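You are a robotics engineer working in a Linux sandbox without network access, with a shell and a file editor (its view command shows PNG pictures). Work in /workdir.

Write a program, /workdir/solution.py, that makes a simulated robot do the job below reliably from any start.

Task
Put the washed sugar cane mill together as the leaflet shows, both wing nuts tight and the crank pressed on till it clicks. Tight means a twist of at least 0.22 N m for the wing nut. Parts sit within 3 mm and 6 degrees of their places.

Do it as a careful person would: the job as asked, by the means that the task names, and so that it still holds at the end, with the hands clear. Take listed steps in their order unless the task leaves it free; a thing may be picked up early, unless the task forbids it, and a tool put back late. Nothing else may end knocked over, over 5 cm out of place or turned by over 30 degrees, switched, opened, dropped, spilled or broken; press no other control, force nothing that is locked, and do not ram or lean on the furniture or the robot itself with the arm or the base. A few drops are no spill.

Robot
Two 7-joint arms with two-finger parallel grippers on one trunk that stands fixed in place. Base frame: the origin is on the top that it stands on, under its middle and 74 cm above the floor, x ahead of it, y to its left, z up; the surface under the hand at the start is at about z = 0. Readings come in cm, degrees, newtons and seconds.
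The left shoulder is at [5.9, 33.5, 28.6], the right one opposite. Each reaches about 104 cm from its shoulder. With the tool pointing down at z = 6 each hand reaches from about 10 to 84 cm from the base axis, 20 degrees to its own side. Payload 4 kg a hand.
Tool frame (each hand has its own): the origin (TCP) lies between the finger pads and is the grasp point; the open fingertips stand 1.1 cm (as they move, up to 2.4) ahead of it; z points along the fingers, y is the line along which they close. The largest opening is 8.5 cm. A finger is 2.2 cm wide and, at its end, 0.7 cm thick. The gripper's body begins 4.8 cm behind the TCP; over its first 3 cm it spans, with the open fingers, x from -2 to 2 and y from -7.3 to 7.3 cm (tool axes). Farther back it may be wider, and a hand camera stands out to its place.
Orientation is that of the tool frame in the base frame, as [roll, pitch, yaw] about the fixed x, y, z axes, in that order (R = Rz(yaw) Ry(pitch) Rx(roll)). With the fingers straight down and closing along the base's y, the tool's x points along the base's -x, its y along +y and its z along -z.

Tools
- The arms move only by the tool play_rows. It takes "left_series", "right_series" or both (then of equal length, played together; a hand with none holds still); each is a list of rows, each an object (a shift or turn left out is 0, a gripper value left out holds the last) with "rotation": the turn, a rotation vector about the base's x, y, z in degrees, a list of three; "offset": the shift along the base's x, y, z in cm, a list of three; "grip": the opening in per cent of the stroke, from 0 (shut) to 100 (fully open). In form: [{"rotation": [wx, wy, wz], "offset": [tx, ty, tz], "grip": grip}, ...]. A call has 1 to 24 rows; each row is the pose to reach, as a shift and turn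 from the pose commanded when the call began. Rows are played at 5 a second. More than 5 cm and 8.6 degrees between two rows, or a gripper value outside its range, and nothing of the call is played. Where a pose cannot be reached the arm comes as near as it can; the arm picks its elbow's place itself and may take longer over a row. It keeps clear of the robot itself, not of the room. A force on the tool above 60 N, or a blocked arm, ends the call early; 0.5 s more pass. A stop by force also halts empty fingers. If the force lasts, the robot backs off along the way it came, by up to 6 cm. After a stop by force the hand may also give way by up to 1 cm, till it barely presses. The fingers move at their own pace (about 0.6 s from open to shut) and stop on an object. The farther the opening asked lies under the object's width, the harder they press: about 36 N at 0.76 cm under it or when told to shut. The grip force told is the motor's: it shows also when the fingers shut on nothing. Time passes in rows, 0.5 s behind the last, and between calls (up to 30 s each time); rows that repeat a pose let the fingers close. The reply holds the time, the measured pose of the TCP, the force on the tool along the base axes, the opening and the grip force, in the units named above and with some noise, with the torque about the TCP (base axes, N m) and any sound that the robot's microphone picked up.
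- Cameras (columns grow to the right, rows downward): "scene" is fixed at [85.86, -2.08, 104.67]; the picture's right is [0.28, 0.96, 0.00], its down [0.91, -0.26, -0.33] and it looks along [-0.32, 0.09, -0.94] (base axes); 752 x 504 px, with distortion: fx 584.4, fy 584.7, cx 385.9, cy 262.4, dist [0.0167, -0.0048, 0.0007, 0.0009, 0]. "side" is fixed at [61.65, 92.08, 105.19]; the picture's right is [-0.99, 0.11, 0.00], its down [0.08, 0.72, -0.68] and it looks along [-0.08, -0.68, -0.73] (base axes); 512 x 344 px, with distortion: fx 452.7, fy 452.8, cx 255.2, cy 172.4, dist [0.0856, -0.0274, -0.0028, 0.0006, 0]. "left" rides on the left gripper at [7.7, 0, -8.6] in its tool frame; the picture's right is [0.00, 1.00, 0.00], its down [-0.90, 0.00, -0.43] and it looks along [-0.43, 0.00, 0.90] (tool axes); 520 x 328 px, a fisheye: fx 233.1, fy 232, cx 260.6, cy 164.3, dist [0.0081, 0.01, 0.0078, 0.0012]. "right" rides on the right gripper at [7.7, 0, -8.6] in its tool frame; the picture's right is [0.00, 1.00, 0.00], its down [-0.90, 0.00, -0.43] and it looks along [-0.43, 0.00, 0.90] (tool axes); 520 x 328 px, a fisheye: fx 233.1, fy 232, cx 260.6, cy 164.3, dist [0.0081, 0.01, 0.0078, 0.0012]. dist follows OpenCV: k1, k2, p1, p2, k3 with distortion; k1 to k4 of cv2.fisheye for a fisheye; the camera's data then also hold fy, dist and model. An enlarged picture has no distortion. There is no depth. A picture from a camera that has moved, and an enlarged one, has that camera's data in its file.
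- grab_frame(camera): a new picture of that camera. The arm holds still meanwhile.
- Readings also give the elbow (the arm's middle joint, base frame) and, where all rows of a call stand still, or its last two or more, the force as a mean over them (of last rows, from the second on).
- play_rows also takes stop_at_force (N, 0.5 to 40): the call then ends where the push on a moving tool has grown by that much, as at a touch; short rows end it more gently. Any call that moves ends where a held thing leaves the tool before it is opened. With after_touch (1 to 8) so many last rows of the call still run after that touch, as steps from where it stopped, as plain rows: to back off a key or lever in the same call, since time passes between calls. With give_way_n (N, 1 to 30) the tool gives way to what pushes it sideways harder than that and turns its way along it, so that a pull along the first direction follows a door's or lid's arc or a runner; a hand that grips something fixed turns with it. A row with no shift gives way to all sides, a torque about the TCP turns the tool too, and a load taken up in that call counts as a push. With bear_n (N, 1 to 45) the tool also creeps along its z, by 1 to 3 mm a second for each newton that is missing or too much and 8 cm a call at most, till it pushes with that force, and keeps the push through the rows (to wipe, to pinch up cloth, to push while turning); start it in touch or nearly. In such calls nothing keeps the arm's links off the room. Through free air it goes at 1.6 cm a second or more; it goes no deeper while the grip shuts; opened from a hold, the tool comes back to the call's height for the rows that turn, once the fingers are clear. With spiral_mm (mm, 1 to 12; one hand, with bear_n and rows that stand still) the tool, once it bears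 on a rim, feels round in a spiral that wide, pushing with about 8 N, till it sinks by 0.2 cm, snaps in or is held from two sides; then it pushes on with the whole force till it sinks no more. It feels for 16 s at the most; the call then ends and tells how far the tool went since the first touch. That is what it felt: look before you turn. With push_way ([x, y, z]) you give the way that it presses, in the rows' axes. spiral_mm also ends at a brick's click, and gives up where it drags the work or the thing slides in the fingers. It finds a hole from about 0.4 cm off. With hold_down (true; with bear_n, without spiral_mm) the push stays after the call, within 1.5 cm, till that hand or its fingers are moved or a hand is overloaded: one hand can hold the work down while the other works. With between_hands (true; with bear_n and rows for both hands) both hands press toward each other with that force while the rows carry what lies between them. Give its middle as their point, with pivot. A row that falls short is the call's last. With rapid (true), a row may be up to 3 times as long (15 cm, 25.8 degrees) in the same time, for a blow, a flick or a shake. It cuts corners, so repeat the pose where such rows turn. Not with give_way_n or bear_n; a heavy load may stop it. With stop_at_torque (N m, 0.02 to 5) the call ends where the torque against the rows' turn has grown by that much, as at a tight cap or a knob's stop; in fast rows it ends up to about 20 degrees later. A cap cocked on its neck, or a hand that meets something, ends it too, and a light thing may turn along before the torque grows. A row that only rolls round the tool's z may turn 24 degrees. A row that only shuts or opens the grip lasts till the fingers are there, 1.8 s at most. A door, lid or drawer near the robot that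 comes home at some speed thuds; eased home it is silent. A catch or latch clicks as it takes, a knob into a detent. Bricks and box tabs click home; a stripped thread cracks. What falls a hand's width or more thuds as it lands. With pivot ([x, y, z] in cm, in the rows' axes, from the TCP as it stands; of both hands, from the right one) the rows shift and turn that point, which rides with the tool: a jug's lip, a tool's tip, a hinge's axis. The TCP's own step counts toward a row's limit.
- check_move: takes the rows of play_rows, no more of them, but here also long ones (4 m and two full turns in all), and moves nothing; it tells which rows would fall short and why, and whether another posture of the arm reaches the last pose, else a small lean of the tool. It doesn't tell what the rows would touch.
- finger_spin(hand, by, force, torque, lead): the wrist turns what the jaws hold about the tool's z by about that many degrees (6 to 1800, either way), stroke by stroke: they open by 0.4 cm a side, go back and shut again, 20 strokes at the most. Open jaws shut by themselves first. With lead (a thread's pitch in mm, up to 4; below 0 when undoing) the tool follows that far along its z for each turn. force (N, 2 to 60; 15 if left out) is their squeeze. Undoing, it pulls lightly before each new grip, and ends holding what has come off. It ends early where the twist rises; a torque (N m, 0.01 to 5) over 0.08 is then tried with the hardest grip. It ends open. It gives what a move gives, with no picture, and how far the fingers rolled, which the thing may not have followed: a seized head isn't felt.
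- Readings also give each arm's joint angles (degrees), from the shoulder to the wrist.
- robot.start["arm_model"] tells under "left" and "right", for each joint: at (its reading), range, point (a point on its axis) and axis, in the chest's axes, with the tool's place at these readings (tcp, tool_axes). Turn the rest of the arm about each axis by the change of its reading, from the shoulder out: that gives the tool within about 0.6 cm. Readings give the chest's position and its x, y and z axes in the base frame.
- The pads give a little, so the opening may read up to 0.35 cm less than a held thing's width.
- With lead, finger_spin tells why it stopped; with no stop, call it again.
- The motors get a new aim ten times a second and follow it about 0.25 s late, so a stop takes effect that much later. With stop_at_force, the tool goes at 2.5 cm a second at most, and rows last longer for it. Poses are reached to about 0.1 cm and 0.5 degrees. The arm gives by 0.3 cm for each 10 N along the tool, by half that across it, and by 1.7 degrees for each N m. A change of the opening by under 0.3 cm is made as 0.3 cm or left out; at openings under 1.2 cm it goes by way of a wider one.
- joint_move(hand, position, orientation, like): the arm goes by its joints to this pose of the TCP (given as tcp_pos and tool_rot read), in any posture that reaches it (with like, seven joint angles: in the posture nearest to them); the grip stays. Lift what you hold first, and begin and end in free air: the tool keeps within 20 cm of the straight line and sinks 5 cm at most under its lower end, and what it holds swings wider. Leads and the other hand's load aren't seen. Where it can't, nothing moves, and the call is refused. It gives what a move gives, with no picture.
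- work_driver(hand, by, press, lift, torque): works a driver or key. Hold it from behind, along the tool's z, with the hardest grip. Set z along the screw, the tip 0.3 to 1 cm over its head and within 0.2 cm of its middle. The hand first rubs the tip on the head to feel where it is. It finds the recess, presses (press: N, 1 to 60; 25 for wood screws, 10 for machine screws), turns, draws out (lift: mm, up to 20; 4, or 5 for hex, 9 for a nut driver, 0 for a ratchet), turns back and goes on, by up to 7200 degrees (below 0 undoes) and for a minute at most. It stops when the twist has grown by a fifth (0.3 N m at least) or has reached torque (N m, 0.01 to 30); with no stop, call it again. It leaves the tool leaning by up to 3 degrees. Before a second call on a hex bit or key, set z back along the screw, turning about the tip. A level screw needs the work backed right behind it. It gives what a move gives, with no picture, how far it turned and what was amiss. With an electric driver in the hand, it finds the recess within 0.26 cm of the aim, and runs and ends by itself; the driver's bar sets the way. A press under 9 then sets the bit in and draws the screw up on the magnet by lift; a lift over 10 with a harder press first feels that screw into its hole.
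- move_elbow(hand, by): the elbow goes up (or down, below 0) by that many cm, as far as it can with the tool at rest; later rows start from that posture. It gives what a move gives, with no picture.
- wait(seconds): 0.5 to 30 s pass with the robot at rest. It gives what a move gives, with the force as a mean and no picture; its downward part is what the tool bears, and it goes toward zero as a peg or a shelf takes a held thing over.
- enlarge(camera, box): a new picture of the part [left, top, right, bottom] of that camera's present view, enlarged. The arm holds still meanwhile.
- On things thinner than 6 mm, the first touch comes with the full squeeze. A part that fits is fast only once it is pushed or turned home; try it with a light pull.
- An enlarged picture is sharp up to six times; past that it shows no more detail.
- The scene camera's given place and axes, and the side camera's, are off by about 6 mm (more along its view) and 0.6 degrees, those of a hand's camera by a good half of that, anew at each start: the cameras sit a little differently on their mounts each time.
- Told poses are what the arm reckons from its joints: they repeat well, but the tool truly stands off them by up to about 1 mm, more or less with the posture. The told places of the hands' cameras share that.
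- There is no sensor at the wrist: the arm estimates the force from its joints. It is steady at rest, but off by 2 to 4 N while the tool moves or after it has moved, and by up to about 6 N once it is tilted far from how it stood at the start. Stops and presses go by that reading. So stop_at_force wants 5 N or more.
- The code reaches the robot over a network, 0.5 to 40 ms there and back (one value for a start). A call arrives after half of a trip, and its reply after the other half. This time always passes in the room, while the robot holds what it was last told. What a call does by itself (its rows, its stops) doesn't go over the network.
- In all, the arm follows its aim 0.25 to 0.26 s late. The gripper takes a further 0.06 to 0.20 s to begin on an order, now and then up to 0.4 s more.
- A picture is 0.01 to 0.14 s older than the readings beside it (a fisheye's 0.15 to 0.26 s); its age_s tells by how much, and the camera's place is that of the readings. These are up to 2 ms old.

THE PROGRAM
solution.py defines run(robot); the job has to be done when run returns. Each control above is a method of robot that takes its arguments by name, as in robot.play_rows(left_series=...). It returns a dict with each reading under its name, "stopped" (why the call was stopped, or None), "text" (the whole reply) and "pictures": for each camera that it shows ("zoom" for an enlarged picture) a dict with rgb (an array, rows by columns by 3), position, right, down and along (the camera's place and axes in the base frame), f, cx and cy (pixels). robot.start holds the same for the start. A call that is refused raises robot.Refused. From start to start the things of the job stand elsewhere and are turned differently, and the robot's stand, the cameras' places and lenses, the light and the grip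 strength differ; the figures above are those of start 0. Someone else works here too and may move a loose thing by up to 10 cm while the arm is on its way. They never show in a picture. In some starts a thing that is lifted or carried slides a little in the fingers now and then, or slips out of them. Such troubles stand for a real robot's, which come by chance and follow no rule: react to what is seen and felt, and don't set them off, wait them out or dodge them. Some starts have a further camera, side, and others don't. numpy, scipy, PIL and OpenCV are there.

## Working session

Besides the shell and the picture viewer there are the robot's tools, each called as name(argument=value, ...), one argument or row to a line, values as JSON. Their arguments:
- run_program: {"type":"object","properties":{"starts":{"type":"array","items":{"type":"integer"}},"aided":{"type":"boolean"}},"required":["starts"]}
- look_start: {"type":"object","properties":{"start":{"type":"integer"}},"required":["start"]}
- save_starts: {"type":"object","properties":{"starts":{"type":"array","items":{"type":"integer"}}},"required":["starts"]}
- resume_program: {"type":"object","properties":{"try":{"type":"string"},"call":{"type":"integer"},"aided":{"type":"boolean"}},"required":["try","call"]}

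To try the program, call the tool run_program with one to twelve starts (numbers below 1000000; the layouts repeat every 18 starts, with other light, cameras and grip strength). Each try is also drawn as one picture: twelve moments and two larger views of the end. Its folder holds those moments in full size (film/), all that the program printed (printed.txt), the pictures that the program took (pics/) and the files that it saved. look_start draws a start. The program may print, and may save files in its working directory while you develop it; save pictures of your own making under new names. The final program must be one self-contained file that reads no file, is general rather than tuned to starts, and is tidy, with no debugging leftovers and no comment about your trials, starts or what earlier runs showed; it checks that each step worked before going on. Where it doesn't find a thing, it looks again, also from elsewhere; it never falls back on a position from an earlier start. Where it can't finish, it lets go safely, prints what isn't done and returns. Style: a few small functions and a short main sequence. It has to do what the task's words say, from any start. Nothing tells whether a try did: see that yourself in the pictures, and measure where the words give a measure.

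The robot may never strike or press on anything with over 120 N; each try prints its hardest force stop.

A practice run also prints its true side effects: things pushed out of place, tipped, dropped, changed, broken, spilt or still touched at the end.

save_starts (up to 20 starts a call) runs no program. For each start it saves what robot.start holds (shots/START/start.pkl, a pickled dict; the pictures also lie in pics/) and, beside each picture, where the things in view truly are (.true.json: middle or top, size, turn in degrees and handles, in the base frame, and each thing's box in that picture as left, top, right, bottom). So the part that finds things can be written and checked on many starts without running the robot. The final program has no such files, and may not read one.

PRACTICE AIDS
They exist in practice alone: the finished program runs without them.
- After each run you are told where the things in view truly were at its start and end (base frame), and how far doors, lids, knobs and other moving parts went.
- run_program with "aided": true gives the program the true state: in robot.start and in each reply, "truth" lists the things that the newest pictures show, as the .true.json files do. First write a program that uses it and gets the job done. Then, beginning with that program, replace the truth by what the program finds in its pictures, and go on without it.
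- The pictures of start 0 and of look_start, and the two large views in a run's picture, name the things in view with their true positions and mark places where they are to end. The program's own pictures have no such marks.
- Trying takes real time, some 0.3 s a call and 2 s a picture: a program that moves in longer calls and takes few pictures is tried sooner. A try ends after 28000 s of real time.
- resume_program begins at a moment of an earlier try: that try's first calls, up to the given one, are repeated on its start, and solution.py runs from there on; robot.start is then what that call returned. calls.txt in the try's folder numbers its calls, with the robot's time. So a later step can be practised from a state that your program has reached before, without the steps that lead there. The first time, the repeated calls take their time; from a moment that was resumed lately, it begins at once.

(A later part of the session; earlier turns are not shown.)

```bash
cd /workdir && cat src/c_vision.py
```

```text
# ---------------------------------------------------------------- fitting shapes to pictures


class Picture:
    """An undistorted picture. Its pose is the told one with the camera's true mount."""

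    def __init__(self, data, mount, screens=()):
        self.data, self.mount, self.screens = data, mount, list(screens)
        self.told = axes(data['position'], data['down'], data['along'])
        self.f, self.middle = data['f'], np.array([data['cx'], data['cy']])
        self.size = np.array(data['rgb'].shape[1::-1])

    @property
    def pose(self):
        return self.told @ self.mount

    def channels(self):
        return (cv2.GaussianBlur(channel.astype(np.float32), (0, 0), 0.8) for channel in cv2.split(self.data['rgb']))

    def layers(self):
        """Brightness and two hues, in which edges show alike."""
        red, green, blue = self.channels()
        total = red + green + blue
        return cv2.merge([np.sqrt(total / 3 + 4) * 0.1, *((hue - green) * 1.5 / (total + 40) for hue in (blue, red))])

    def colours(self):
        """A mask for each class of colour."""
        red, green, blue = (channel + 12 for channel in self.channels())
        masks = {'blue': (blue > 1.2 * green) & (blue > 1.55 * red), 'warm': (red > 1.4 * blue) & (red > green),
                 'green': (green > 1.03 * np.maximum(red, blue)) & (green ** 2 > 1.3 * red * blue)}
        grey = ~(masks['blue'] | masks['warm'] | masks['green'])
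        table = np.median(green[masks['green']]) if masks['green'].mean() > 0.02 else 130
        light = np.clip((green / table - 0.65) / 0.25, 0, 1).astype(np.float16)
        return {**masks, 'light': grey * light, 'dark': grey * (1 - light)}

    def grain(self, point):
        """How many cm a pixel spans at this point."""
        return np.linalg.norm(self.pose[:3, 3] - point) / self.f

    def shrunk(self, scale):
        if scale >= 1:
            return self
        rgb = cv2.resize(self.data['rgb'], None, fx=scale, fy=scale, interpolation=cv2.INTER_AREA)
        cx, cy = (self.middle + 0.5) * scale - 0.5
        return Picture({**self.data, 'rgb': rgb, 'f': self.f * scale, 'cx': cx, 'cy': cy}, self.mount, self.screens)

    def cropped(self, points, margin):
        """The part of the picture that reaches by margin pixels beyond these points."""
        pixels = self.project(points)
        left, top = np.clip(pixels.min(0) - margin, 0, self.size - 100).astype(int)
        right, bottom = np.clip(pixels.max(0) + margin, (left + 100, top + 100), self.size).astype(int)
        rgb, (cx, cy) = self.data['rgb'][top:bottom, left:right], self.middle - (left, top)
        return Picture({**self.data, 'rgb': rgb, 'cx': cx, 'cy': cy}, self.mount, self.screens)

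    def project(self, points, pose=None):
        local = apply(inv(self.pose if pose is None else pose), points)
        return local[..., :2] / np.maximum(local[..., 2:], 0.1) * self.f + self.middle

    def on_level(self, pixels, height):
        """Where the rays of these pixels meet the level plane at that height."""
        rays = np.insert((np.asarray(pixels, float) - self.middle) / self.f, 2, 1.0, axis=-1) @ self.pose[:3, :3].T
        return self.pose[:3, 3] + rays * (height - self.pose[2, 3]) / np.minimum(rays[..., 2:], -1e-3)

    def holds(self, pixels, border=3):
        return ((pixels >= border) & (pixels < self.size - 1 - border)).all(-1)

    def covered(self, placed, margin=0):
        """A mask of the pixels that these (shape, pose) cover, wider by margin pixels."""
        mask = np.zeros(self.size[::-1], np.uint8)
        for shape, pose in placed:
            for solid in shape.solids:
                ahead = apply(inv(self.pose) @ pose, solid)[:, 2] > 0.5
                if ahead.sum() > 2:
                    outline = self.project(apply(pose, solid[ahead])).clip(-1e4, 1e4).round().astype(np.int32)
                    cv2.fillConvexPoly(mask, cv2.convexHull(outline), 1)
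        return cv2.dilate(mask, np.ones((2 * int(margin) + 1,) * 2)) > 0

    def outline(self, shape, pose, most):
        """The edge points of a placed shape that face the camera: points, pixels, normals, weights."""
        eye = self.pose[:3, 3]
        points, directions, weights = shape.seen_edges(apply(inv(pose), eye), most)
        world = apply(pose, points)
        pixels = self.project(world)
        along = self.project(apply(pose, points + 0.01 * directions)) - pixels
        length = np.linalg.norm(along, axis=1) + 1e-9
        weights = weights * np.minimum(1, length * np.linalg.norm(world - eye, axis=1) / (0.01 * self.f))
        return points, pixels, along[:, ::-1] * [1, -1] / length[:, None], weights

    def edges(self, shape, pose, screens=()):
        """The part of the outline that lies in the picture and behind no screen."""
        outline = self.outline(shape, pose, 1500)
        keep = self.holds(outline[1])
        for other, place in (*self.screens, *screens):
            back = inv(place)
            keep[keep] = other.entry(apply(back, self.pose[:3, 3]), apply(back @ pose, outline[0][keep]), 0.06) > 1
        return [column[keep] for column in outline]

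    def match(self, pixels, normals, reach):
        """How far along its normal each edge point finds an edge, and how clear that edge is."""
        line = pixels[:, None] + np.arange(-reach - 2, reach + 3)[:, None] * normals[:, None]
        aside = normals[:, None, ::-1] * [1, -1]
        profile = sum(cv2.remap(self.layers, (line + k * aside).astype(np.float32), None, cv2.INTER_LINEAR,
                                borderMode=cv2.BORDER_REPLICATE) for k in (-1.5, 0, 1.5)) / 3
        slope = np.linalg.norm(profile[:, 2:] - profile[:, :-2], axis=2)
        before, here, after = slope[:, :-2], slope[:, 1:-1], slope[:, 2:]
        steps = np.arange(-reach, reach + 1)
        merit = np.where((here >= before) & (here > after), here, 0) * np.exp(-0.7 * (steps / reach) ** 2)
        row, best = np.arange(len(pixels)), merit.argmax(1)
        a, b, c = before[row, best], here[row, best], after[row, best]
        offset = steps[best] + np.clip(0.5 * (a - c) / np.minimum(a - 2 * b + c, -1e-9), -0.5, 0.5)
        return offset, np.clip((b - 0.02) / 0.06, 0, 1) * (merit[row, best] > 0)


def fit(scene, spread, reaches, start=0.0):
    """Finds the numbers that lay shapes on the edges in pictures.

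    scene(numbers) lists (picture, camera pose, shape, shape pose, screens); spread holds the expected
    size of each number. Returns the numbers and, for each entry, the share of edges that it confirms.
    """
    spread = np.asarray(spread, float)
    scaled = start / spread
    for reach in reaches:
        found = []
        for picture, camera, shape, pose, screens in scene(scaled * spread):
            back = picture.pose @ inv(camera)
            points, pixels, normals, weights = picture.edges(shape, back @ pose, screens)
            offset, clear = picture.match(pixels, normals, reach) if len(points) else (weights, weights)
            found.append((points, normals, (pixels * normals).sum(1) + offset, weights, clear))
        weights, clear = (np.concatenate([entry[k] for entry in found]) for k in (3, 4))

        def misses(trial):
            return np.concatenate([(picture.project(apply(pose, points), camera) * normals).sum(1) - goal
                                   for (picture, camera, _, pose, _), (points, normals, goal, _, _)
                                   in zip(scene(trial * spread), found)])

        left = misses(scaled)
        slopes = np.array([misses(scaled + step) - left for step in np.eye(len(spread)) * 0.01]).T * 100
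        for width in np.maximum(0.7, reach * np.array([1.0, 0.6, 0.4, 0.3, 0.3])):
            trust = weights * clear / (1 + (left / width) ** 2) ** 2 / (width + 1) ** 2
            step = -np.linalg.solve(slopes.T @ (slopes * trust[:, None]) + np.eye(len(spread)),
                                    slopes.T @ (trust * left) + scaled)
            scaled, left = scaled + step, left + slopes @ step
    ends = np.cumsum([len(entry[0]) for entry in found])[:-1]
    confirmed = np.split(weights * clear / (1 + (left / 1.5) ** 4), ends)
    return scaled * spread, [part.sum() / (whole.sum() + 8) for part, whole in zip(confirmed, np.split(weights, ends))]


def moved(shape, pose, six, pivot=None):
    """The pose shifted along the axes of the pivot and turned about them; by default it is the shape's middle."""
    pivot = shift(*apply(pose, shape.centre)) if pivot is None else pivot
    return pivot @ nudge(six) @ inv(pivot) @ pose


def refine(pictures, shape, pose, spread, screens, doubt, pivot=None):
    """The pose, within about doubt cm of the given one, at which the shape best fits the pictures.

    Also returns the share of its edges that the worst of the pictures confirms.
    """
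    middle, results = apply(pose, shape.centre), []
    pictures = [picture.cropped(apply(pose, shape.corners), (2 + 4 * doubt) / picture.grain(middle)) for picture in pictures]
    finest = min(picture.grain(middle) for picture in pictures)
    levels = [[picture.shrunk(picture.grain(middle) / grain) for picture in pictures]
              for grain in (*[doubt / k for k in (4, 10, 25) if doubt / k > 1.4 * finest], finest)]
    for first in range(min(2, len(levels))):
        six = np.zeros(6)
        for level in levels[first:]:
            six, shares = fit(lambda n: [(p, p.pose, shape, moved(shape, pose, n, pivot), screens) for p in level],
                              spread, (5, 4, 3, 2), six)
        results.append((moved(shape, pose, six, pivot), min(shares)))
    return max(results, key=lambda result: result[1])


def at_rest(pictures, kind, pose, screens, doubt):
    """Like refine, for a thing that rests on the table or on a board."""
    roll, way = kind.wobble, X
    if kind.can_roll(pose):
        roll, way = 12, pose[:3, :3] @ kind.rolls
    spread = [doubt, doubt, 0.02 + 0.05 * kind.wobble, roll, kind.wobble, 5]
    return refine(pictures, kind.shape, pose, spread, screens, doubt, axes(kind.middle(pose), np.cross(Z, way), Z))


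def leaning(pictures, kind, pose, screens, doubt):
    """Like refine, for a thing that may lean on something."""
    return refine(pictures, kind.shape, pose, [doubt, doubt, 0.6, 12, 12, 8], screens, doubt + 0.3)


# ---------------------------------------------------------------- searching pictures for shapes

class Clues:
    """Small maps of where a picture shows the colours of a kind, and edges in eight directions."""

    def __init__(self, picture, kind, area, cell, hidden):
        scale = min(1.0, picture.grain(area) * 20 / kind.shape.radius)
        self.picture, self.kind = picture.shrunk(scale), kind
        self.half = int(cell / self.picture.grain(area)) + 1
        free, colour = (cv2.resize(mask.astype(np.float32), None, fx=scale, fy=scale, interpolation=cv2.INTER_AREA)
                        for mask in (~hidden, sum(picture.colours[name] for name in kind.colours) * ~hidden))
        dx, dy = (cv2.Sobel(self.picture.layers, cv2.CV_32F, *order, scale=0.25) for order in ((1, 0), (0, 1)))
        side = 2 * self.half + 1
        maps = np.zeros((10, *np.add(free.shape, 2 * side)), np.float32)
        maps[9] = 1
        inner = maps[:, side:-side, side:-side]
        inner[8], inner[9] = colour, 1 - free
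        for k, angle in enumerate(np.arange(8, dtype=np.float32) * np.pi / 8):
            across, along = (np.linalg.norm(dx * np.cos(a) + dy * np.sin(a), axis=2) for a in (angle, angle + np.pi / 2))
            inner[k] = cv2.GaussianBlur(np.clip((across - 1.2 * along - 0.015) / 0.06, 0, 1) * free, (0, 0), 0.8)
        self.windows = np.lib.stride_tricks.sliding_window_view(maps, (side, side), (1, 2))

    def mean(self, layer, pixels):
        """The mean of a map over the pixels, for every shift of them within the cell."""
        column, row = np.clip(pixels.round().astype(int) + self.half + 1, 0, np.array(self.windows.shape[2:0:-1]) - 1).T
        return self.windows[layer, row, column].sum(0) / max(len(row), 1)

    def likeness(self, pose, top):
        """How like the thing the picture is, for every shift from this pose within the cell."""
        picture, shape = self.picture, self.kind.shape
        pixels, normals = picture.outline(shape, pose, 70)[1:3]
        direction = np.round(np.arctan2(normals[:, 1], normals[:, 0]) * 8 / np.pi).astype(int) % 8
        around = np.vstack([pixels + 2.5 * normals, pixels - 2.5 * normals])
        eye, far = (apply(inv(pose), p) for p in (picture.pose[:3, 3], picture.on_level(around, -20.0)))
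        around = around[shape.entry(eye, far, picture.grain(pose[:3, 3])) > 1]
        inside = picture.project(apply(pose, top))
        seen = 1 - 0.6 * self.mean(9, inside)
        filled = self.mean(8, inside) - 1.3 * self.mean(8, around)
        return filled * (0.5 * seen + self.mean(direction, pixels)) / seen ** 2

    def best_shift(self, pose, top):
        likeness, middle = self.likeness(pose, top), self.kind.middle(pose)
        peak = np.unravel_index(likeness.argmax(), likeness.shape)
        there = self.picture.on_level(self.picture.project(middle) + peak[::-1] - self.half, middle[2])
        return likeness[peak], shift(*(there - middle)) @ pose

    def search(self, spots, rests, count):
        """The likeliest rough poses of the thing near the spots, in any of these rests and turned any way."""
        kind, best = self.kind, []
        spots = [spot for spot in spots if self.mean(8, self.picture.project([spot])).sum() > 0.1 * min(self.half, 15) ** 2]
        hits = [self.best_shift(shift(*spot) @ turn(Z * yaw) @ rest, top)
                for rest in rests for top in [kind.shape.top(rest)] for spot in spots for yaw in range(0, 360, 8)]
        for likeness, pose in sorted(hits, key=lambda hit: -hit[0])[:200]:
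            new = all(np.any(np.array(kind.gap(pose, other)) > (0.2 * kind.shape.radius, 15)) for other in best)
            if new and likeness > 0.15 and len(best) < count:
                best.append(pose)
        return best


def mosaic(tiles):
    """One picture's data from enlarged parts of the same view."""
    f = tiles[0]['f']
    corners = np.array([(np.array(corner) - (tile['cx'], tile['cy'])) * f / tile['f']
                        for tile in tiles for corner in ((0, 0), tile['rgb'].shape[1::-1])])
    low = corners.min(0)
    width, height = (corners.max(0) - low).astype(int)
    rgb = np.zeros((height, width, 3), np.uint8)
    for tile in tiles:
        k = f / tile['f']
        cv2.warpAffine(tile['rgb'], np.c_[k * np.eye(2), -k * np.array([tile['cx'], tile['cy']]) - low], (width, height),
                       rgb, cv2.INTER_LINEAR, cv2.BORDER_TRANSPARENT)
    return {**tiles[0], 'rgb': rgb, 'cx': -low[0], 'cy': -low[1]}


def table_outline(picture):
    """The outline of the green table top, as far as the picture shows it."""
    green = cv2.morphologyEx(picture.colours['green'].astype(np.uint8), cv2.MORPH_OPEN, np.ones((7, 7)))
    patches = cv2.findContours(green, cv2.RETR_EXTERNAL, cv2.CHAIN_APPROX_SIMPLE)[0]
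    large = [patch for patch in patches if cv2.contourArea(patch) > 0.15 * max(map(cv2.contourArea, patches))]
    return picture.on_level(cv2.convexHull(np.vstack(large))[:, 0], 0.0)[:, :2].astype(np.float32)
```

```bash
cd /workdir && cat src/d_arm.py src/e_bench.py
```

```text
# ---------------------------------------------------------------- one arm and its camera

LOWEST = np.array([-150, -35, 22, -150, 14, -163])
HIGHEST = np.array([150, 100, 140, 150, 112, 163])
EMPTY = 0.12


class Trouble(Exception):
    """Something didn't go as it should."""


class Arm:
    """An arm with its elbow up. A posture is its six angles other than the upper arm's twist."""

    def __init__(self, robot, side, readings):
        self.robot, self.side, self.readings = robot, side, readings
        self.outward = 1 if side == 'left' else -1
        model = robot.start['arm_model'][side]
        joints = np.array([*model['point'], model['tcp']]) + robot.start['chest position']
        links = np.diff(joints[1::2], axis=0)
        self.shoulder = np.r_[joints[0, :2], joints[1, 2]]
        self.lengths = np.linalg.norm(links, axis=1)
        twists = np.sign((np.array(model['axis'])[::2] * [Z, *links]).sum(1))
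        self.signs = np.array([twists[0], 1, 1, twists[2], 1, twists[3]])
        self.lens = {**robot.start['pictures'][side]}
        self.camera = inv(self.pose) @ axes(self.lens['position'], self.lens['down'], self.lens['along'])
        self.mount = np.eye(4)
        self.held = self.grip = self.in_hand = self.bias = self.taken_from = None
        self.heard = ''

    def reading(self, name):
        return np.array(self.readings[f'{self.side}_{name}'], float)

    @property
    def pose(self):
        pose = shift(*self.reading('tcp_pos'))
        pose[:3, :3] = Rotation.from_euler('xyz', self.reading('tool_rot'), degrees=True).as_matrix()
        return pose

    @property
    def width(self):
        return float(self.reading('gripper_width'))

    def posture(self, pose):
        """The posture that puts the tool at this pose."""
        upper, fore, hand = self.lengths
        reach = pose[:3, 3] - hand * pose[:3, 2] - self.shoulder
        bend = np.arccos(np.clip((reach @ reach - upper ** 2 - fore ** 2) / (2 * upper * fore), -1, 1))
        lift = np.arctan2(np.hypot(*reach[:2]), reach[2]) - np.arctan2(fore * np.sin(bend), upper + fore * np.cos(bend))
        swing = np.arctan2(reach[1], reach[0])
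        wrist = Rotation.from_euler('ZY', [swing, lift + bend]).as_matrix().T @ pose[:3, :3]
        return np.degrees([swing, lift, bend, np.arctan2(wrist[1, 2], wrist[0, 2]),
                           np.arccos(np.clip(wrist[2, 2], -1, 1)), np.arctan2(-wrist[2, 1], wrist[2, 0])])

    def links(self, posture):
        """The poses of the upper arm, the forearm and the tool."""
        swing, lift, bend, twist, tilt, roll = posture
        upper = shift(*self.shoulder) @ turn(Z * swing) @ turn(Y * lift)
        fore = upper @ shift(z=self.lengths[0]) @ turn(Y * bend)
        wrist = fore @ shift(z=self.lengths[1]) @ turn(Z * twist) @ turn(Y * tilt) @ turn(Z * (roll + 180))
        return upper, fore, wrist @ shift(z=self.lengths[2])

    def body(self, pose, width):
        """The two limbs, the hand and what it holds, as a list of (shape, pose)."""
        upper, fore, _ = self.links(self.posture(pose))
        held = [(self.held.shape, pose @ self.in_hand)] if self.held else []
        return [(UPPER_ARM, upper), (FOREARM, fore), *gripper(pose, width), *held]

    def sweep(self, start, goal, step, angle):
        """The tool's poses, at most step and angle apart, while the joints go evenly from start to goal."""
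        first, last, count = self.posture(start), self.posture(goal), 1
        while True:
            poses = [self.links(posture)[2] for posture in np.linspace(first, last, count + 1)]
            excess = (np.array([gap(a, b) for a, b in zip(poses, poses[1:])]) / (step, angle)).max()
            if excess <= 1:
                return poses[1:]
            count = int(count * excess) + 1

    def slack(self, pose):
        """By how many degrees the joints stay inside their ranges at this pose."""
        posture = self.posture(pose)
        return min((posture - LOWEST).min(), (HIGHEST - posture).min())

    def call(self, control, **arguments):
        """Uses a control of the robot, and notices if the held thing is gone."""
        reply = getattr(self.robot, control)(**arguments)
        self.readings.update(reply)
        self.heard += str(reply.get('heard') or '')
        if self.held and self.width < EMPTY:
            lost, self.held = self.held, None
            if lost.seat is None:
                lost.pose = grounded(lost.shape, self.pose @ self.in_hand)
            raise Trouble(f'the {lost.kind.name} has left the fingers')
        return reply

    def play(self, poses, width=None, **options):
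        """Takes the tool through the poses, one a row. Returns why it was stopped, or None."""
        grip = {} if width is None else {'grip': float(np.clip(width / 0.085, 0, 100))}
        while len(poses):
            start, rows = self.pose, []
            for pose in poses[:24]:
                rotation = rotvec_of(pose @ inv(start))
                if rows and np.linalg.norm(rotation) > 165:
                    break
                rows.append({'offset': (pose - start)[:3, 3].tolist(), 'rotation': rotation.tolist(), **grip})
            stopped = self.call('play_rows', **{f'{self.side}_series': rows}, **options)['stopped']
            if stopped:
                return stopped
            poses = poses[len(rows):]
        return None

    def slide(self, goal, step=3.0, **options):
        """Takes the tool straight to the goal."""
        return self.play(between(self.pose, goal, step, 6.0), **options)

    def set_width(self, width):
        self.play([self.pose], width)

    def raise_elbow(self):
        """Puts the elbow back up if it has wandered aside."""
        if np.linalg.norm(self.reading('elbow') - self.links(self.posture(self.pose))[1][:3, 3]) > 7:
            self.call('move_elbow', hand=self.side, by=40)

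    def look(self, points=None):
        """An enlarged picture, from the hand's camera, of the place that the points span, or of all it sees."""
        self.call('wait', seconds=0.5)
        lens, size = self.lens, np.array(self.lens['rgb'].shape[1::-1])
        matrix = np.array([[lens['f'], 0, lens['cx']], [0, lens['fy'], lens['cy']], [0, 0, 1]])
        local = CUBE * 9 if points is None else apply(inv(self.pose @ self.camera), points)
        slopes = np.clip(local[:, :2] / np.maximum(local[:, 2:], 0.5), (-1.2, -0.8), (1.2, 0.8))
        pixels = cv2.fisheye.distortPoints(slopes[None], matrix, np.array(lens['dist']))[0].clip(0, size)
        half = np.clip(np.ptp(pixels, axis=0).max() / 2 + 5, size[0] / 12, size[1] / 2 - 2)
        middle = np.clip((pixels.min(0) + pixels.max(0)) / 2, half, size - half)
        zoom = self.robot.enlarge(camera=self.side, box=[*map(float, middle - half), *map(float, middle + half)])
        told = dict(zip(('right', 'down', 'along', 'position'), (self.pose @ self.camera)[:3].T))
        return Picture({**zoom['pictures']['zoom'], **told}, self.mount, gripper(self.pose, self.width)[:1])

    def swing_to(self, goal):
        """Goes to the goal by the joints, with the elbow straight up."""
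        like = np.insert(self.posture(goal) * self.signs, 2, 0.0)
        angles = Rotation.from_matrix(goal[:3, :3]).as_euler('xyz', degrees=True)
        self.call('joint_move', hand=self.side, position=goal[:3, 3].tolist(), orientation=angles.tolist(),
                  like=like.tolist())
# ---------------------------------------------------------------- what stands where, and getting about

DOWN = axes((0, 0, 0), -Y, -Z)
CUBE = box(SIDES, SIDES, SIDES)
NOWHERE = shift(z=-1000)
# The leans of a hand at which its camera looks down, the best first.
FROM_ABOVE, ASLANT = (25, 10, -5, 40, -20, 55), (-10, -25, 55, 5)


class Thing:
    """A thing on the table, or, once it has a seat, a part that sits in the frame."""

    def __init__(self, kind, pose):
        self.kind, self.shape, self.pose, self.seat = kind, kind.shape, pose, None

    @property
    def middle(self):
        return self.kind.middle(self.pose)

    @property
    def corners(self):
        return apply(self.pose, self.shape.corners)


class Bench:
    """The robot's arms and what it knows of the table. Misses are the tool's poses at which a grip has failed."""

    def __init__(self, robot):
        self.robot, self.things, self.frame, self.table = robot, [], None, None
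        readings = dict(robot.start)
        self.left, self.right = self.arms = [Arm(robot, side, readings) for side in ('left', 'right')]
        self.scene_mount, self.misses, self.frame_moved = np.eye(4), [], False
        self.fixtures = [(MAST, np.eye(4))] + [(COLUMN, shift(*arm.shoulder[:2])) for arm in self.arms]

    def all_of(self, *kinds):
        return [thing for thing in self.things if thing.kind in kinds]

    def placed(self, *but):
        """The things that no hand holds, as a list of (shape, pose)."""
        but = (*but, *(arm.held for arm in self.arms))
        return [(thing.shape, thing.pose) for thing in self.things if thing not in but]

    def set_frame(self, pose):
        self.frame.pose = pose
        for thing in self.things:
            thing.pose = thing.pose if thing.seat is None else pose @ thing.seat

    def other(self, arm):
        return self.right if arm is self.left else self.left

    def nearest_first(self, point):
        return sorted(self.arms, key=lambda arm: np.linalg.norm(point - arm.shoulder))

    def from_edge(self, point):
        """How far inside the table's outline a point lies."""
        return cv2.pointPolygonTest(self.table, (float(point[0]), float(point[1])), True)

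    def level(self, point):
        """The height of the table or board under a point."""
        return max([0.0] + [BOARD_TOP for board in self.all_of(*BOARDS)
                            if board.shape.distance(apply(inv(board.pose), [[*point[:2], BOARD_TOP / 2]]))[0] < 0])

    def over_mill(self, point):
        return (np.abs(apply(inv(self.frame.pose), point)[:2]) < FRAME.shape.high[:2]).all()

    def room(self, arm, pose, width, enough, *but):
        """How far the arm at this pose keeps from everything, but no more than enough."""
        body, other = arm.body(pose, width), self.other(arm)
        spare = clearance(body, other.body(other.pose, other.width), enough + 3) - 3
        return min(spare, clearance(body[1:], self.fixtures, enough),
                   clearance(body, self.placed(*but), enough), *(lowest(*piece) for piece in body))


def raised(pose, height):
    return shift(z=max(0.0, height - pose[2, 3])) @ pose


def waypoints(arm, start, goal):
    """Poses that a way from start to goal may pass: some over both ends and some strewn over the table."""
    poses = [shift(z=rise) @ end for end in (start, goal) for rise in (4, 10, 18, 28)]
    poses += [arm.links(arm.posture(shift(z=4) @ end) - np.eye(6)[1] * back + np.eye(6)[4] * back * keep)[2]
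              for end in (start, goal) for back in (10, 22, 35) for keep in (0, 1)]
    poses += [arm.links(posture)[2] for posture in np.random.default_rng(0).uniform(LOWEST, HIGHEST, (1500, 6))]
    return [pose for pose in poses if arm.slack(pose) > 1 and pose[2, 2] < 0.05 and 12 < pose[0, 3] and pose[2, 3] < 55
            and abs(pose[1, 3]) < 68]


def route(bench, arm, start, goal):
    """The corners of a short, free way from start to goal; None if there is none."""
    poses = [start, goal, *waypoints(arm, start, goal)]
    postures = np.array([arm.posture(pose) for pose in poses]) * [1, 1, 0.7, 0.5, 0.5, 0.2]
    lengths = np.linalg.norm(postures[:, None] - postures, axis=2) + 3
    rooms = [min(bench.room(arm, end, arm.width, 1.5) - 0.4, 0.8) for end in (start, goal)]

    @functools.lru_cache(None)
    def free(a, b):
        for pose in arm.sweep(poses[a], poses[b], 2, 8):
            margin = min(2.5, *(room + 0.12 * gap(pose, end)[0] for room, end in zip(rooms, (start, goal))))
            if bench.room(arm, pose, arm.width, max(margin, 0) + 0.1) < margin:
                return False
        return True

    for _ in range(400):
        previous, path = dijkstra(lengths, indices=1, return_predecessors=True)[1], [0]
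        while path[-1] > 1 or len(path) == 1:
            path.append(previous[path[-1]])
        if path[-1] < 0:
            return None
        blocked = next((pair for pair in zip(path, path[1:]) if not free(*pair)), None)
        if blocked is None:
            return [poses[k] for k in path]
        lengths[blocked] = lengths[blocked[::-1]] = np.inf
    return None


def travel(bench, arm, goal):
    """Takes the hand through free air to the goal."""
    corners = route(bench, arm, arm.pose, goal) if arm.slack(goal) > 0 else None
    if corners is None:
        raise Trouble(f'the {arm.side} arm has no free way')
    step, angle = (3.5, 7.0) if arm.held else (6.0, 18.0)
    poses = [pose for a, b in zip(corners, corners[1:]) for pose in (*arm.sweep(a, b, step, angle), b)]
    for part in (*(poses[k:k + 20] for k in range(0, len(poses), 20)), [goal]):
        arm.raise_elbow()
        if arm.play(part, rapid=not arm.held) or gap(arm.pose, part[-1])[0] > 1.5:
            raise Trouble(f'the {arm.side} arm was stopped on its way')


def go(bench, arm, goal):
    """Like travel, after the other arm has made way."""
    park(bench, bench.other(arm))
    travel(bench, arm, goal)


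def parking(arm):
    return shift(22, arm.outward * 62, 38) @ turn(Z * arm.outward * 60) @ DOWN


def park(bench, arm):
    if gap(arm.pose, parking(arm))[0] > 2:
        travel(bench, arm, parking(arm))


# ---------------------------------------------------------------- finding the things

def scene_picture(bench):
    """A sharp picture of the whole table."""
    height, width = bench.robot.start['pictures']['scene']['rgb'].shape[:2]
    boxes = [[max(0, i * width / 3 - 4), max(0, j * height / 3 - 3),
              min(width, (i + 1) * width / 3 + 4), min(height, (j + 1) * height / 3 + 3)]
             for i in range(3) for j in range(3)]
    tiles = [bench.robot.enlarge(camera='scene', box=part)['pictures']['zoom'] for part in boxes]
    return Picture(mosaic(tiles), bench.scene_mount, bench.fixtures)


def sightings(bench, pictures, kind, spots, cell, *but):
    """(merit, share of edges confirmed, pose) of what looks like this kind near the spots, the best first.

    The first picture is searched. With a second one from elsewhere, the thing may also lean.
    """
    picture, found = pictures[0], []
    others = [(thing.shape, thing.pose) for thing in bench.things
              if thing not in but and (thing.kind not in BOARDS or kind in BOARDS)]
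    leaflet = [(thing.shape, thing.pose) for thing in bench.all_of(LEAFLET)]
    hidden = picture.covered(others + picture.screens, 4) | picture.covered(leaflet, 2.5 / picture.grain(spots[0]))
    ground = picture.on_level(np.mgrid[:picture.size[0]:8, :picture.size[1]:8].T, 0.0)
    beyond = np.array([[bench.from_edge(point) < 2 for point in row] for row in ground], np.uint8)
    hidden |= cv2.resize(beyond, picture.size, interpolation=cv2.INTER_NEAREST) > 0
    clues = Clues(picture, kind, np.mean(spots, 0), cell, hidden)
    tries = [(at_rest, pose, 0.0) for pose in clues.search(spots, kind.rests, 6)]
    if len(pictures) > 1:
        tries += [(leaning, pose, 0.2) for pose in [pose for _, pose, _ in tries[:3]] + clues.search(spots, kind.slants, 12)]
    for settle, pose, handicap in tries:
        middle, eye = kind.middle(pose), picture.pose[:3, 3]
        rise = bench.level(middle) * (kind in PARTS)
        pose = shift(*(eye - middle) * rise / (eye - middle)[2]) @ pose
        pose, share = settle(pictures, kind, pose, others, 0.2 + kind.shape.radius / 8)
        likeness = clues.likeness(pose, kind.shape.top(pose))[clues.half, clues.half]
        found.append((2 * share + likeness - handicap, share, pose))
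    return sorted(found, key=lambda sighting: -sighting[0])


def table_spots(bench, step, around=(45, 0), reach=75):
    """Points on the table, step apart, within reach of a place."""
    offsets = np.arange(-(reach // step), reach // step + 1) * step
    spots = [np.array([around[0] + x, around[1] + y, 0.0]) for x in offsets for y in offsets]
    return [spot for spot in spots if bench.from_edge(spot) > -step / 2]


def add_best(bench, picture, kind):
    """Notes the thing of this kind that the picture shows best. Returns the merit of that sighting."""
    merit, _, pose = (*sightings(bench, [picture], kind, table_spots(bench, 16), 10), (0, 0, NOWHERE))[0]
    bench.things.append(Thing(kind, pose))
    return merit


def add_leaflet(bench, pictures):
    """Notes the leaflet: a light card that faces the frame, with the green table before and beside it."""
    card = apply(CARD, [(x, y, 0) for x in np.linspace(-20, 20, 11) for y in (1, 4, 9, 15, 22, 28)])
    around = np.vstack([[(x, -11, 0) for x in np.linspace(-20, 20, 11)],
                        apply(CARD, [(22.5 * side, y, 0) for side in SIDES for y in (1, 3, 5, 8, 11, 14)])])
    points, weights = np.vstack([card, around]), np.r_[np.ones(len(card)), np.full(len(around), -2.0)]
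    spots, best = np.array(table_spots(bench, 1.5, bench.frame.middle / 4, 40)), (-np.inf, None)
    votes = [np.pad((p.colours['light'] - p.colours['green']) * ~p.covered(p.screens), 1) for p in pictures]
    for rotation in (turn(Z * yaw) for yaw in range(0, 360, 3)):
        facing = spots[unit(spots - bench.frame.middle) @ rotation[:3, 1] > 0.3]
        scores = np.zeros(len(facing))
        for picture, vote in zip(pictures, votes):
            pixels = np.clip(picture.project(facing[:, None] + apply(rotation, points)) + 1, 0, picture.size + 1).astype(int)
            scores += vote[pixels[..., 1], pixels[..., 0]] @ weights
        if len(facing) and scores.max() > best[0]:
            best = scores.max(), shift(*facing[scores.argmax()]) @ rotation
    bench.things.append(Thing(LEAFLET, refine(pictures[-1:], LEAFLET.shape, best[1], [1, 1, 0.01, 0.01, 0.01, 3], [], 2.5)[0]))


def viewpoints(bench, arm, target, distance, leans, roll):
    """Free poses of the hand from which its camera looks at the target; those with an early lean and the
    wrist near that roll come first."""
    poses = []
    for (rank, lean), yaw in itertools.product(enumerate(leans), range(0, 360, 15)):
        tool = turn(Z * yaw) @ DOWN @ turn(Y * lean)
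        pose = shift(*target - apply(tool @ arm.camera, [0, -0.15 * distance, distance])) @ tool
        if arm.slack(pose) > 6:
            poses.append((35 * rank + abs(arm.posture(pose)[5] - roll), pose))
    return (pose for _, pose in sorted(poses, key=lambda pair: pair[0])
            if clearance(arm.body(pose, 8.5), bench.placed(), 3) >= 3
            and clearance(gripper(pose, 8.5), bench.fixtures, 3) >= 3)


def view(bench, target, distance, leans=FROM_ABOVE):
    """Brings a hand's camera over the target. Returns that arm."""
    for arm in bench.nearest_first(target):
        roll = np.clip(arm.posture(arm.pose)[5], -60, 60)
        for pose in viewpoints(bench, arm, target, distance, leans, roll):
            arm.set_width(8.5)
            go(bench, arm, pose)
            return arm
    raise Trouble('no hand can look there')


def calibrate(bench, arm):
    """Looks at the frame from several sides to learn how the hand's camera truly sits, and where the frame is."""
    frame, pictures = bench.frame, []
    for roll, leans in ((-110, (25, 5)), (-50, (-25, -10, 5)), (50, (-25, -10, 5)), (110, (25, 5))):
        go(bench, arm, next(viewpoints(bench, arm, frame.middle, 27, leans, roll)))
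        pictures.append(arm.look(frame.corners))

    def settle(rough):
        numbers = 0.0
        for scale in (0.05, 0.1, 0.2, 0.4, 1.0):
            small = [picture.shrunk(scale) for picture in pictures]
            numbers, shares = fit(lambda n: [(p, p.told @ nudge(n[6:]), frame.shape, moved(frame.shape, rough, n[:6]), [])
                                             for p in small],
                                  [2, 2, 0.01, 0.01, 0.01, 2, 0.4, 0.4, 0.6, 0.4, 0.4, 0.4], (5, 4, 3, 2), numbers)
        return min(shares), moved(frame.shape, rough, numbers[:6]), nudge(numbers[6:])

    share, pose, mount = max((settle(shift(*1.5 * way) @ flat(frame.pose)) for way in (0 * X, X, -X, Y, -Y)),
                             key=lambda result: result[0])
    if share < 0.45:
        raise Trouble('the frame is not where it seemed to be')
    arm.mount = mount
    bench.set_frame(pose)


def find_frame(bench):
    """Looks for the frame anew, around the place where it was."""
    frame, seated = bench.frame, [thing for thing in bench.things if thing.seat is not None]
    picture = view(bench, frame.middle, 36).look()
    seen = sightings(bench, [picture], FRAME, table_spots(bench, 7, frame.middle, 14), 4.5, frame, *seated)
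    if not seen or seen[0][0] < 1:
        raise Trouble('the frame is not to be seen')
    bench.set_frame(seen[0][2])
    bench.frame_moved = False


def survey(bench):
    """Gets the cameras to agree and notes everything on the table. Returns the parts that it isn't sure of."""
    for arm in bench.arms:
        arm.slide(raised(arm.pose, 40), 4.5)
        arm.swing_to(parking(arm))
    picture = scene_picture(bench)
    bench.table, bench.things = table_outline(picture), []
    if add_best(bench, picture, FRAME) < 1:
        raise Trouble('the frame is not to be seen')
    bench.frame = bench.things[0]
    go(bench, bench.right, shift(*bench.frame.pose[:2, 3] - (5, 8), 36) @ DOWN @ turn(Y * -6))
    add_leaflet(bench, [picture, bench.right.look()])
    told = bench.frame.middle
    for arm in (bench.right, bench.left):
        calibrate(bench, arm)
    picture.mount = bench.scene_mount = inv(picture.told) @ shift(*(bench.frame.middle - told) * [1, 1, 0]) @ picture.pose
    bench.table = table_outline(picture)
    for kind in BOARDS:
        add_best(bench, picture, kind)
        board = bench.things[-1]
        close = view(bench, board.middle, 32).look()
        board.pose = kind.nearest(at_rest([close], kind, board.pose, bench.placed(board), 1.2)[0], bench.frame.pose)
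    return [bench.things[-1] for kind in PARTS if add_best(bench, picture, kind) < 1.9]
```

```bash
cd /workdir && cat src/f_plans.py
```

```text
# ---------------------------------------------------------------- ways to hold and to carry the parts

STAND_OFF = 4.5
Carry = collections.namedtuple('Carry', 'cost grip start end')


class Grip:
    """The tool's pose in a part's own axes, the part's width there, and whether it can be fitted so.

    The open fingers are wider than the part by spare; told to shut so far, they may miss its width by play.
    The fingertips aim deeper by press, so as to graze the table.
    """

    def __init__(self, pose, width, final=False, cost=0, spare=1.2, play=0.35, press=0.0, shut=0.0):
        self.pose, self.width, self.final, self.cost, self.play = pose, width, final, cost, play
        self.opening, self.press, self.shut = min(8.4, width + spare), press, shut


def grips(point, closing, approach, width, bite, leans=(0,), final=False, cost=0, **more):
    """Grips whose fingertips reach by bite past a point. They lean about the line of closing, best by the first lean."""
    return [Grip(axes(point, side * closing, apply(turn(closing * lean), approach)) @ shift(z=bite - fingertip(width)),
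                 width, final, cost + abs(lean - leans[0]), **more) for lean in leans for side in SIDES]


LEANS = (0, 12, -12, 25, -25)
GRIPS = {
    PAN: grips((0, -7.45, 2.2), Y, -Z, 0.3, 1.15, (0,), True) + grips((0, -7.45, 2.2), Y, -Z, 0.3, 0.9, LEANS, True, 10)
    + grips((0, 7.45, 2.2), Y, -Z, 0.3, 1.2, LEANS) + grips((0, -7.45, 2.2), Y, -Z, 0.3, 1.2, LEANS)
    + grips((4.05, 0, 2.2), X, -Z, 0.3, 1.2, LEANS) + grips((-4.05, 0, 2.2), X, -Z, 0.3, 1.2, LEANS),
    SIEVE: grips((0, 0, 4.2), Y, -Z, 0.3, 1.4, LEANS, True) + grips((0, 0, 3.4), X, -Y, 7.4, 0.13, (0,), True, 20, press=0.3),
    LOWER: grips((0, 0, 0), Y, -Z, 3.9, 0.9, LEANS, True),
    DRIVE: grips((0.3, 0, 0), Y, -Z, 3.95, 0.9, LEANS, True),
    BLOCK: grips((0, 0, 1.6), X, -Z, 1.8, 1.0, (0,), True) + grips((0, 0, 1.6), X, -Z, 1.8, 1.5, LEANS)
    + grips((0, 0, 0), Y, -X, 2.38, 0.0, (-45, -30, -60)) + grips((0, 0, 0), X, -Y, 1.8, 0.0, (45, 30, 60)),
    PLATE: grips((0, 0, 0.4), Y, -Z, 5.6, 0.8, LEANS, True),
    NUT: grips((0, 0, 2.2), Y, -Z, 0.35, 0.8, (0,), True) + grips((0, 0, 1.1), Z, -Y, 2.15, 0.65, LEANS, play=0.7),
    CRANK: grips((1.61, 0, -2.8), X, -Y, 0.82, 0.5, (0, -15), True, spare=0.6)
    + grips((1.61, 0, -2.8), X, Y, 0.82, 0.65, (0, 15), True)
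    + grips((4.8, 0, -7.5), Z, Y, 2.6, 0.5, (45, 30, 60, 0, -30)) + grips((4.8, 0, -7.5), Z, -Y, 2.6, 0.5, (-45, -30, -60, 0, 30)),
}
# A lying nut is held by its wing tips and tipped about the rim of its hub, to a slant from which it settles upright.
WING_TIPS = grips((0, -0.76, 1.5), X, -Y, 3.55, 0, press=0.15, shut=3.15)
TIPPING = [shift(y=-0.76) @ turn(X * -angle) @ shift(y=0.76) for angle in range(0, 64, 7)]


def pinches(thing):
    """Rough grips, good only for moving the thing to a better place. Those are best that catch its widest points well."""
    pose, found = thing.kind.level(thing.pose), []
    along = axes(thing.middle, pose[:3, np.abs(pose[2, :3]).argmin()], -Z)
    for yaw, lean, lift in itertools.product(range(0, 360, 15), (0, 15, -15, 30, -30), (0.05, 0.45, 0.9)):
        tool = along @ turn(Z * yaw) @ turn(Y * lean)
        tool = shift(z=thing.corners[:, 2].min() + lift + 1.1 * abs(tool[2, 0]) - tool[2, 3]) @ tool
        points = apply(inv(tool) @ thing.pose, thing.shape.skin)
        caught, near = (points[(np.abs(points[:, 0]) < 1.1 + more) & (points[:, 2] < more), 1] for more in (-0.2, 0.3))
        if len(caught) and 0.2 < np.ptp(near) < 7.5:
            width = np.ptp(near)
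            tool = tool @ shift(0, (near.min() + near.max()) / 2, -fingertip(width))
            cost = 30 * width + 100 * (width - np.ptp(caught) + lift) + abs(lean)
            found.append(Grip(inv(pose) @ tool, width, False, cost, 1.5, 2.0))
    return found


def awkwardness(bench, arm, thing, pose, grip):
    """What it costs the arm to hold the thing at this pose with this grip; inf if it can't."""
    tool = pose @ grip.pose
    back, lean = tool @ shift(z=-STAND_OFF), tilt_of(tool[:3, 2], -Z)
    if lean > 91 or min(arm.slack(tool), arm.slack(back), arm.slack(shift(z=5) @ tool)) < 3:
        return np.inf
    if any(np.all(np.array(gap(tool @ turn(Z * flip), miss)) < (0.5, 8)) for miss in bench.misses for flip in (0, 180)):
        return np.inf
    boards = bench.all_of(*BOARDS)
    floors, others = [(board.shape, board.pose) for board in boards], bench.placed(thing, *boards)
    hands = [gripper(tool, grip.width), gripper(tool, grip.opening), gripper(back, grip.opening)]
    if any(min(lowest(*piece) for piece in hand) < -0.2 or clearance(hand, floors, 0.0) < -0.2 for hand in hands[:2]):
        return np.inf
    room = min(clearance(hand + arm.body(tool, 0)[:2], others + bench.fixtures[:1], 1.5) for hand in hands)
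    posture = arm.posture(tool)
    strain = max(0, 25 - arm.slack(tool)) + 0.05 * abs(posture[5]) + 0.1 * abs(posture[3])
    return np.inf if room < 0.1 else grip.cost + 0.5 * lean + strain + 15 / room


def ways(bench, arm, thing, among, *poses):
    """For each of these grips that is possible at one of the poses, its least cost and the pose that gives it."""
    variants = [variant for pose in poses for variant in thing.kind.variants(pose)]
    costs = {grip: min(((awkwardness(bench, arm, thing, variant, grip), variant) for variant in variants),
                       key=lambda pair: pair[0]) for grip in among}
    return {grip: pair for grip, pair in costs.items() if pair[0] < np.inf}


def cheapest(carries):
    return min(carries, key=lambda carry: carry.cost, default=Carry(np.inf, None, None, None))


def best_carry(first, second, more=0.0):
    """The cheapest carry with a grip that two sets of ways share; more is added to its cost."""
    return cheapest(Carry(first[grip][0] + second[grip][0] + more, grip, first[grip][1], second[grip][1])
                    for grip in first if grip in second)


def tippings(bench, arm, thing, pose):
    """The carries with which the arm can stand up a nut that lies at this pose on a level place, far from the edge."""
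    if thing.kind is not NUT or abs(pose[2, 2]) > 0.1 or bench.from_edge(pose[:3, 3]) < 12:
        return
    lying = axes(pose[:3, 3], Z, pose[:3, 2])
    if np.ptp([bench.level(point) for point in apply(lying, box((-2, 2), (0, 0), (-2.5, 2.5)))]) > 0:
        return
    for grip in WING_TIPS:
        if all(arm.slack(lying @ step @ grip.pose) > 8 for step in TIPPING):
            cost = np.mean([awkwardness(bench, arm, thing, lying @ step, grip) for step in TIPPING[::3]])
            if cost < np.inf:
                yield Carry(cost, grip, lying, lying @ TIPPING[-1])


def free_spots(bench, thing, giver, taker):
    """Bare places on the table or on a board that one arm reaches and where the other works easily, the best first."""
    heights = np.full((400, 400), -1.0, np.float32)
    solids = [np.c_[bench.table, np.zeros(len(bench.table))]]
    solids += [apply(pose, solid) for shape, pose in bench.placed(thing) + bench.fixtures for solid in shape.solids]
    for solid in sorted(solids, key=lambda corners: corners[:, 2].max()):
        cv2.fillConvexPoly(heights, cv2.convexHull((solid[:, 1::-1] * 2 + 200).round().astype(np.int32)), solid[:, 2].max())
    room = sum(cv2.distanceTransform(np.uint8(np.abs(heights - level) < 0.1), cv2.DIST_L2, 5) for level in (0, BOARD_TOP)) / 2
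    places = np.dstack([*(np.indices(heights.shape) - 200) / 2, heights])
    reach = {hand: np.linalg.norm((places - hand.shoulder)[..., :2], axis=2) for hand in bench.arms}
    inside = cv2.distanceTransform(np.uint8(heights >= 0), cv2.DIST_L2, 5) / 2
    merits = (6 * np.minimum(room - thing.shape.radius, 6) + 2 * np.minimum(inside, 22) - np.abs(reach[taker] - 48)
              - np.maximum(reach[giver] - 64, 0) - 0.3 * np.linalg.norm(places - thing.middle, axis=2))
    merits[(room < thing.shape.radius + 1) | (places[..., 0] < 15) | (np.minimum(*reach.values()) < 27)
           | (reach[taker] > 70) | (reach[giver] > 80)] = -np.inf
    spots = []
    while len(spots) < 4 and merits.max() > -np.inf:
        spots.append(places.reshape(-1, 3)[merits.argmax()])
        merits[np.linalg.norm(places - spots[-1], axis=2) < 10] = -np.inf
    return spots


def plan(bench, thing, goals, fitters):
    """(arm, carry, whether it is the last) for the first of the fewest carries that get the thing to a goal,
    by a fitter, or that get a lying nut upright."""
    kind = thing.kind
    arms = bench.nearest_first(thing.middle)
    takes = {arm: ways(bench, arm, thing, GRIPS[kind], thing.pose) for arm in arms}
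    fits = {arm: ways(bench, arm, thing, [grip for grip in GRIPS[kind] if grip.final and arm in fitters], *goals)
            for arm in arms}

    def last_carry(arm, pose, holds):
        return cheapest([best_carry(holds, fits[arm]), *tippings(bench, arm, thing, pose)])

    @functools.lru_cache(None)
    def stopovers(fitter, spot):
        """The thing's poses at a spot, and what it costs to get on from each in one carry, in two and at all."""
        poses = [shift(*spot) @ turn(Z * yaw) @ rest for rest in kind.stands for yaw in range(0, 360, 30)]
        stops = [ways(bench, fitter, thing, GRIPS[kind], pose) for pose in poses]
        one = [last_carry(fitter, pose, stop).cost for pose, stop in zip(poses, stops)]
        two = [min(best_carry(stop, other, more).cost for other, more in zip(stops, one)) for stop in stops]
        return poses, one, two, [0] * len(poses)

    for arm in arms:
        carry = last_carry(arm, thing.pose, takes[arm])
        if carry.grip:
            return arm, carry, True
    for (further, rough), arm, fitter in itertools.product(((1, False), (2, False), (2, True), (3, False)), arms,
                                                           [arm for arm in arms if fits[arm]]):
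        if rough:
            more = ways(bench, arm, thing, pinches(thing), thing.pose)
            takes[arm].update(sorted(more.items(), key=lambda item: item[1][0])[:16])
        for spot in free_spots(bench, thing, arm, fitter) if takes[arm] else ():
            stops = stopovers(fitter, tuple(spot))
            carry = cheapest(best_carry(takes[arm], ways(bench, arm, thing, takes[arm], pose), more)
                             for pose, more in zip(stops[0], stops[further]) if more < np.inf)
            if carry.grip:
                return arm, carry, False
    bench.misses.clear()
    raise Trouble(f'no hand has a grip for the {kind.name}')
```

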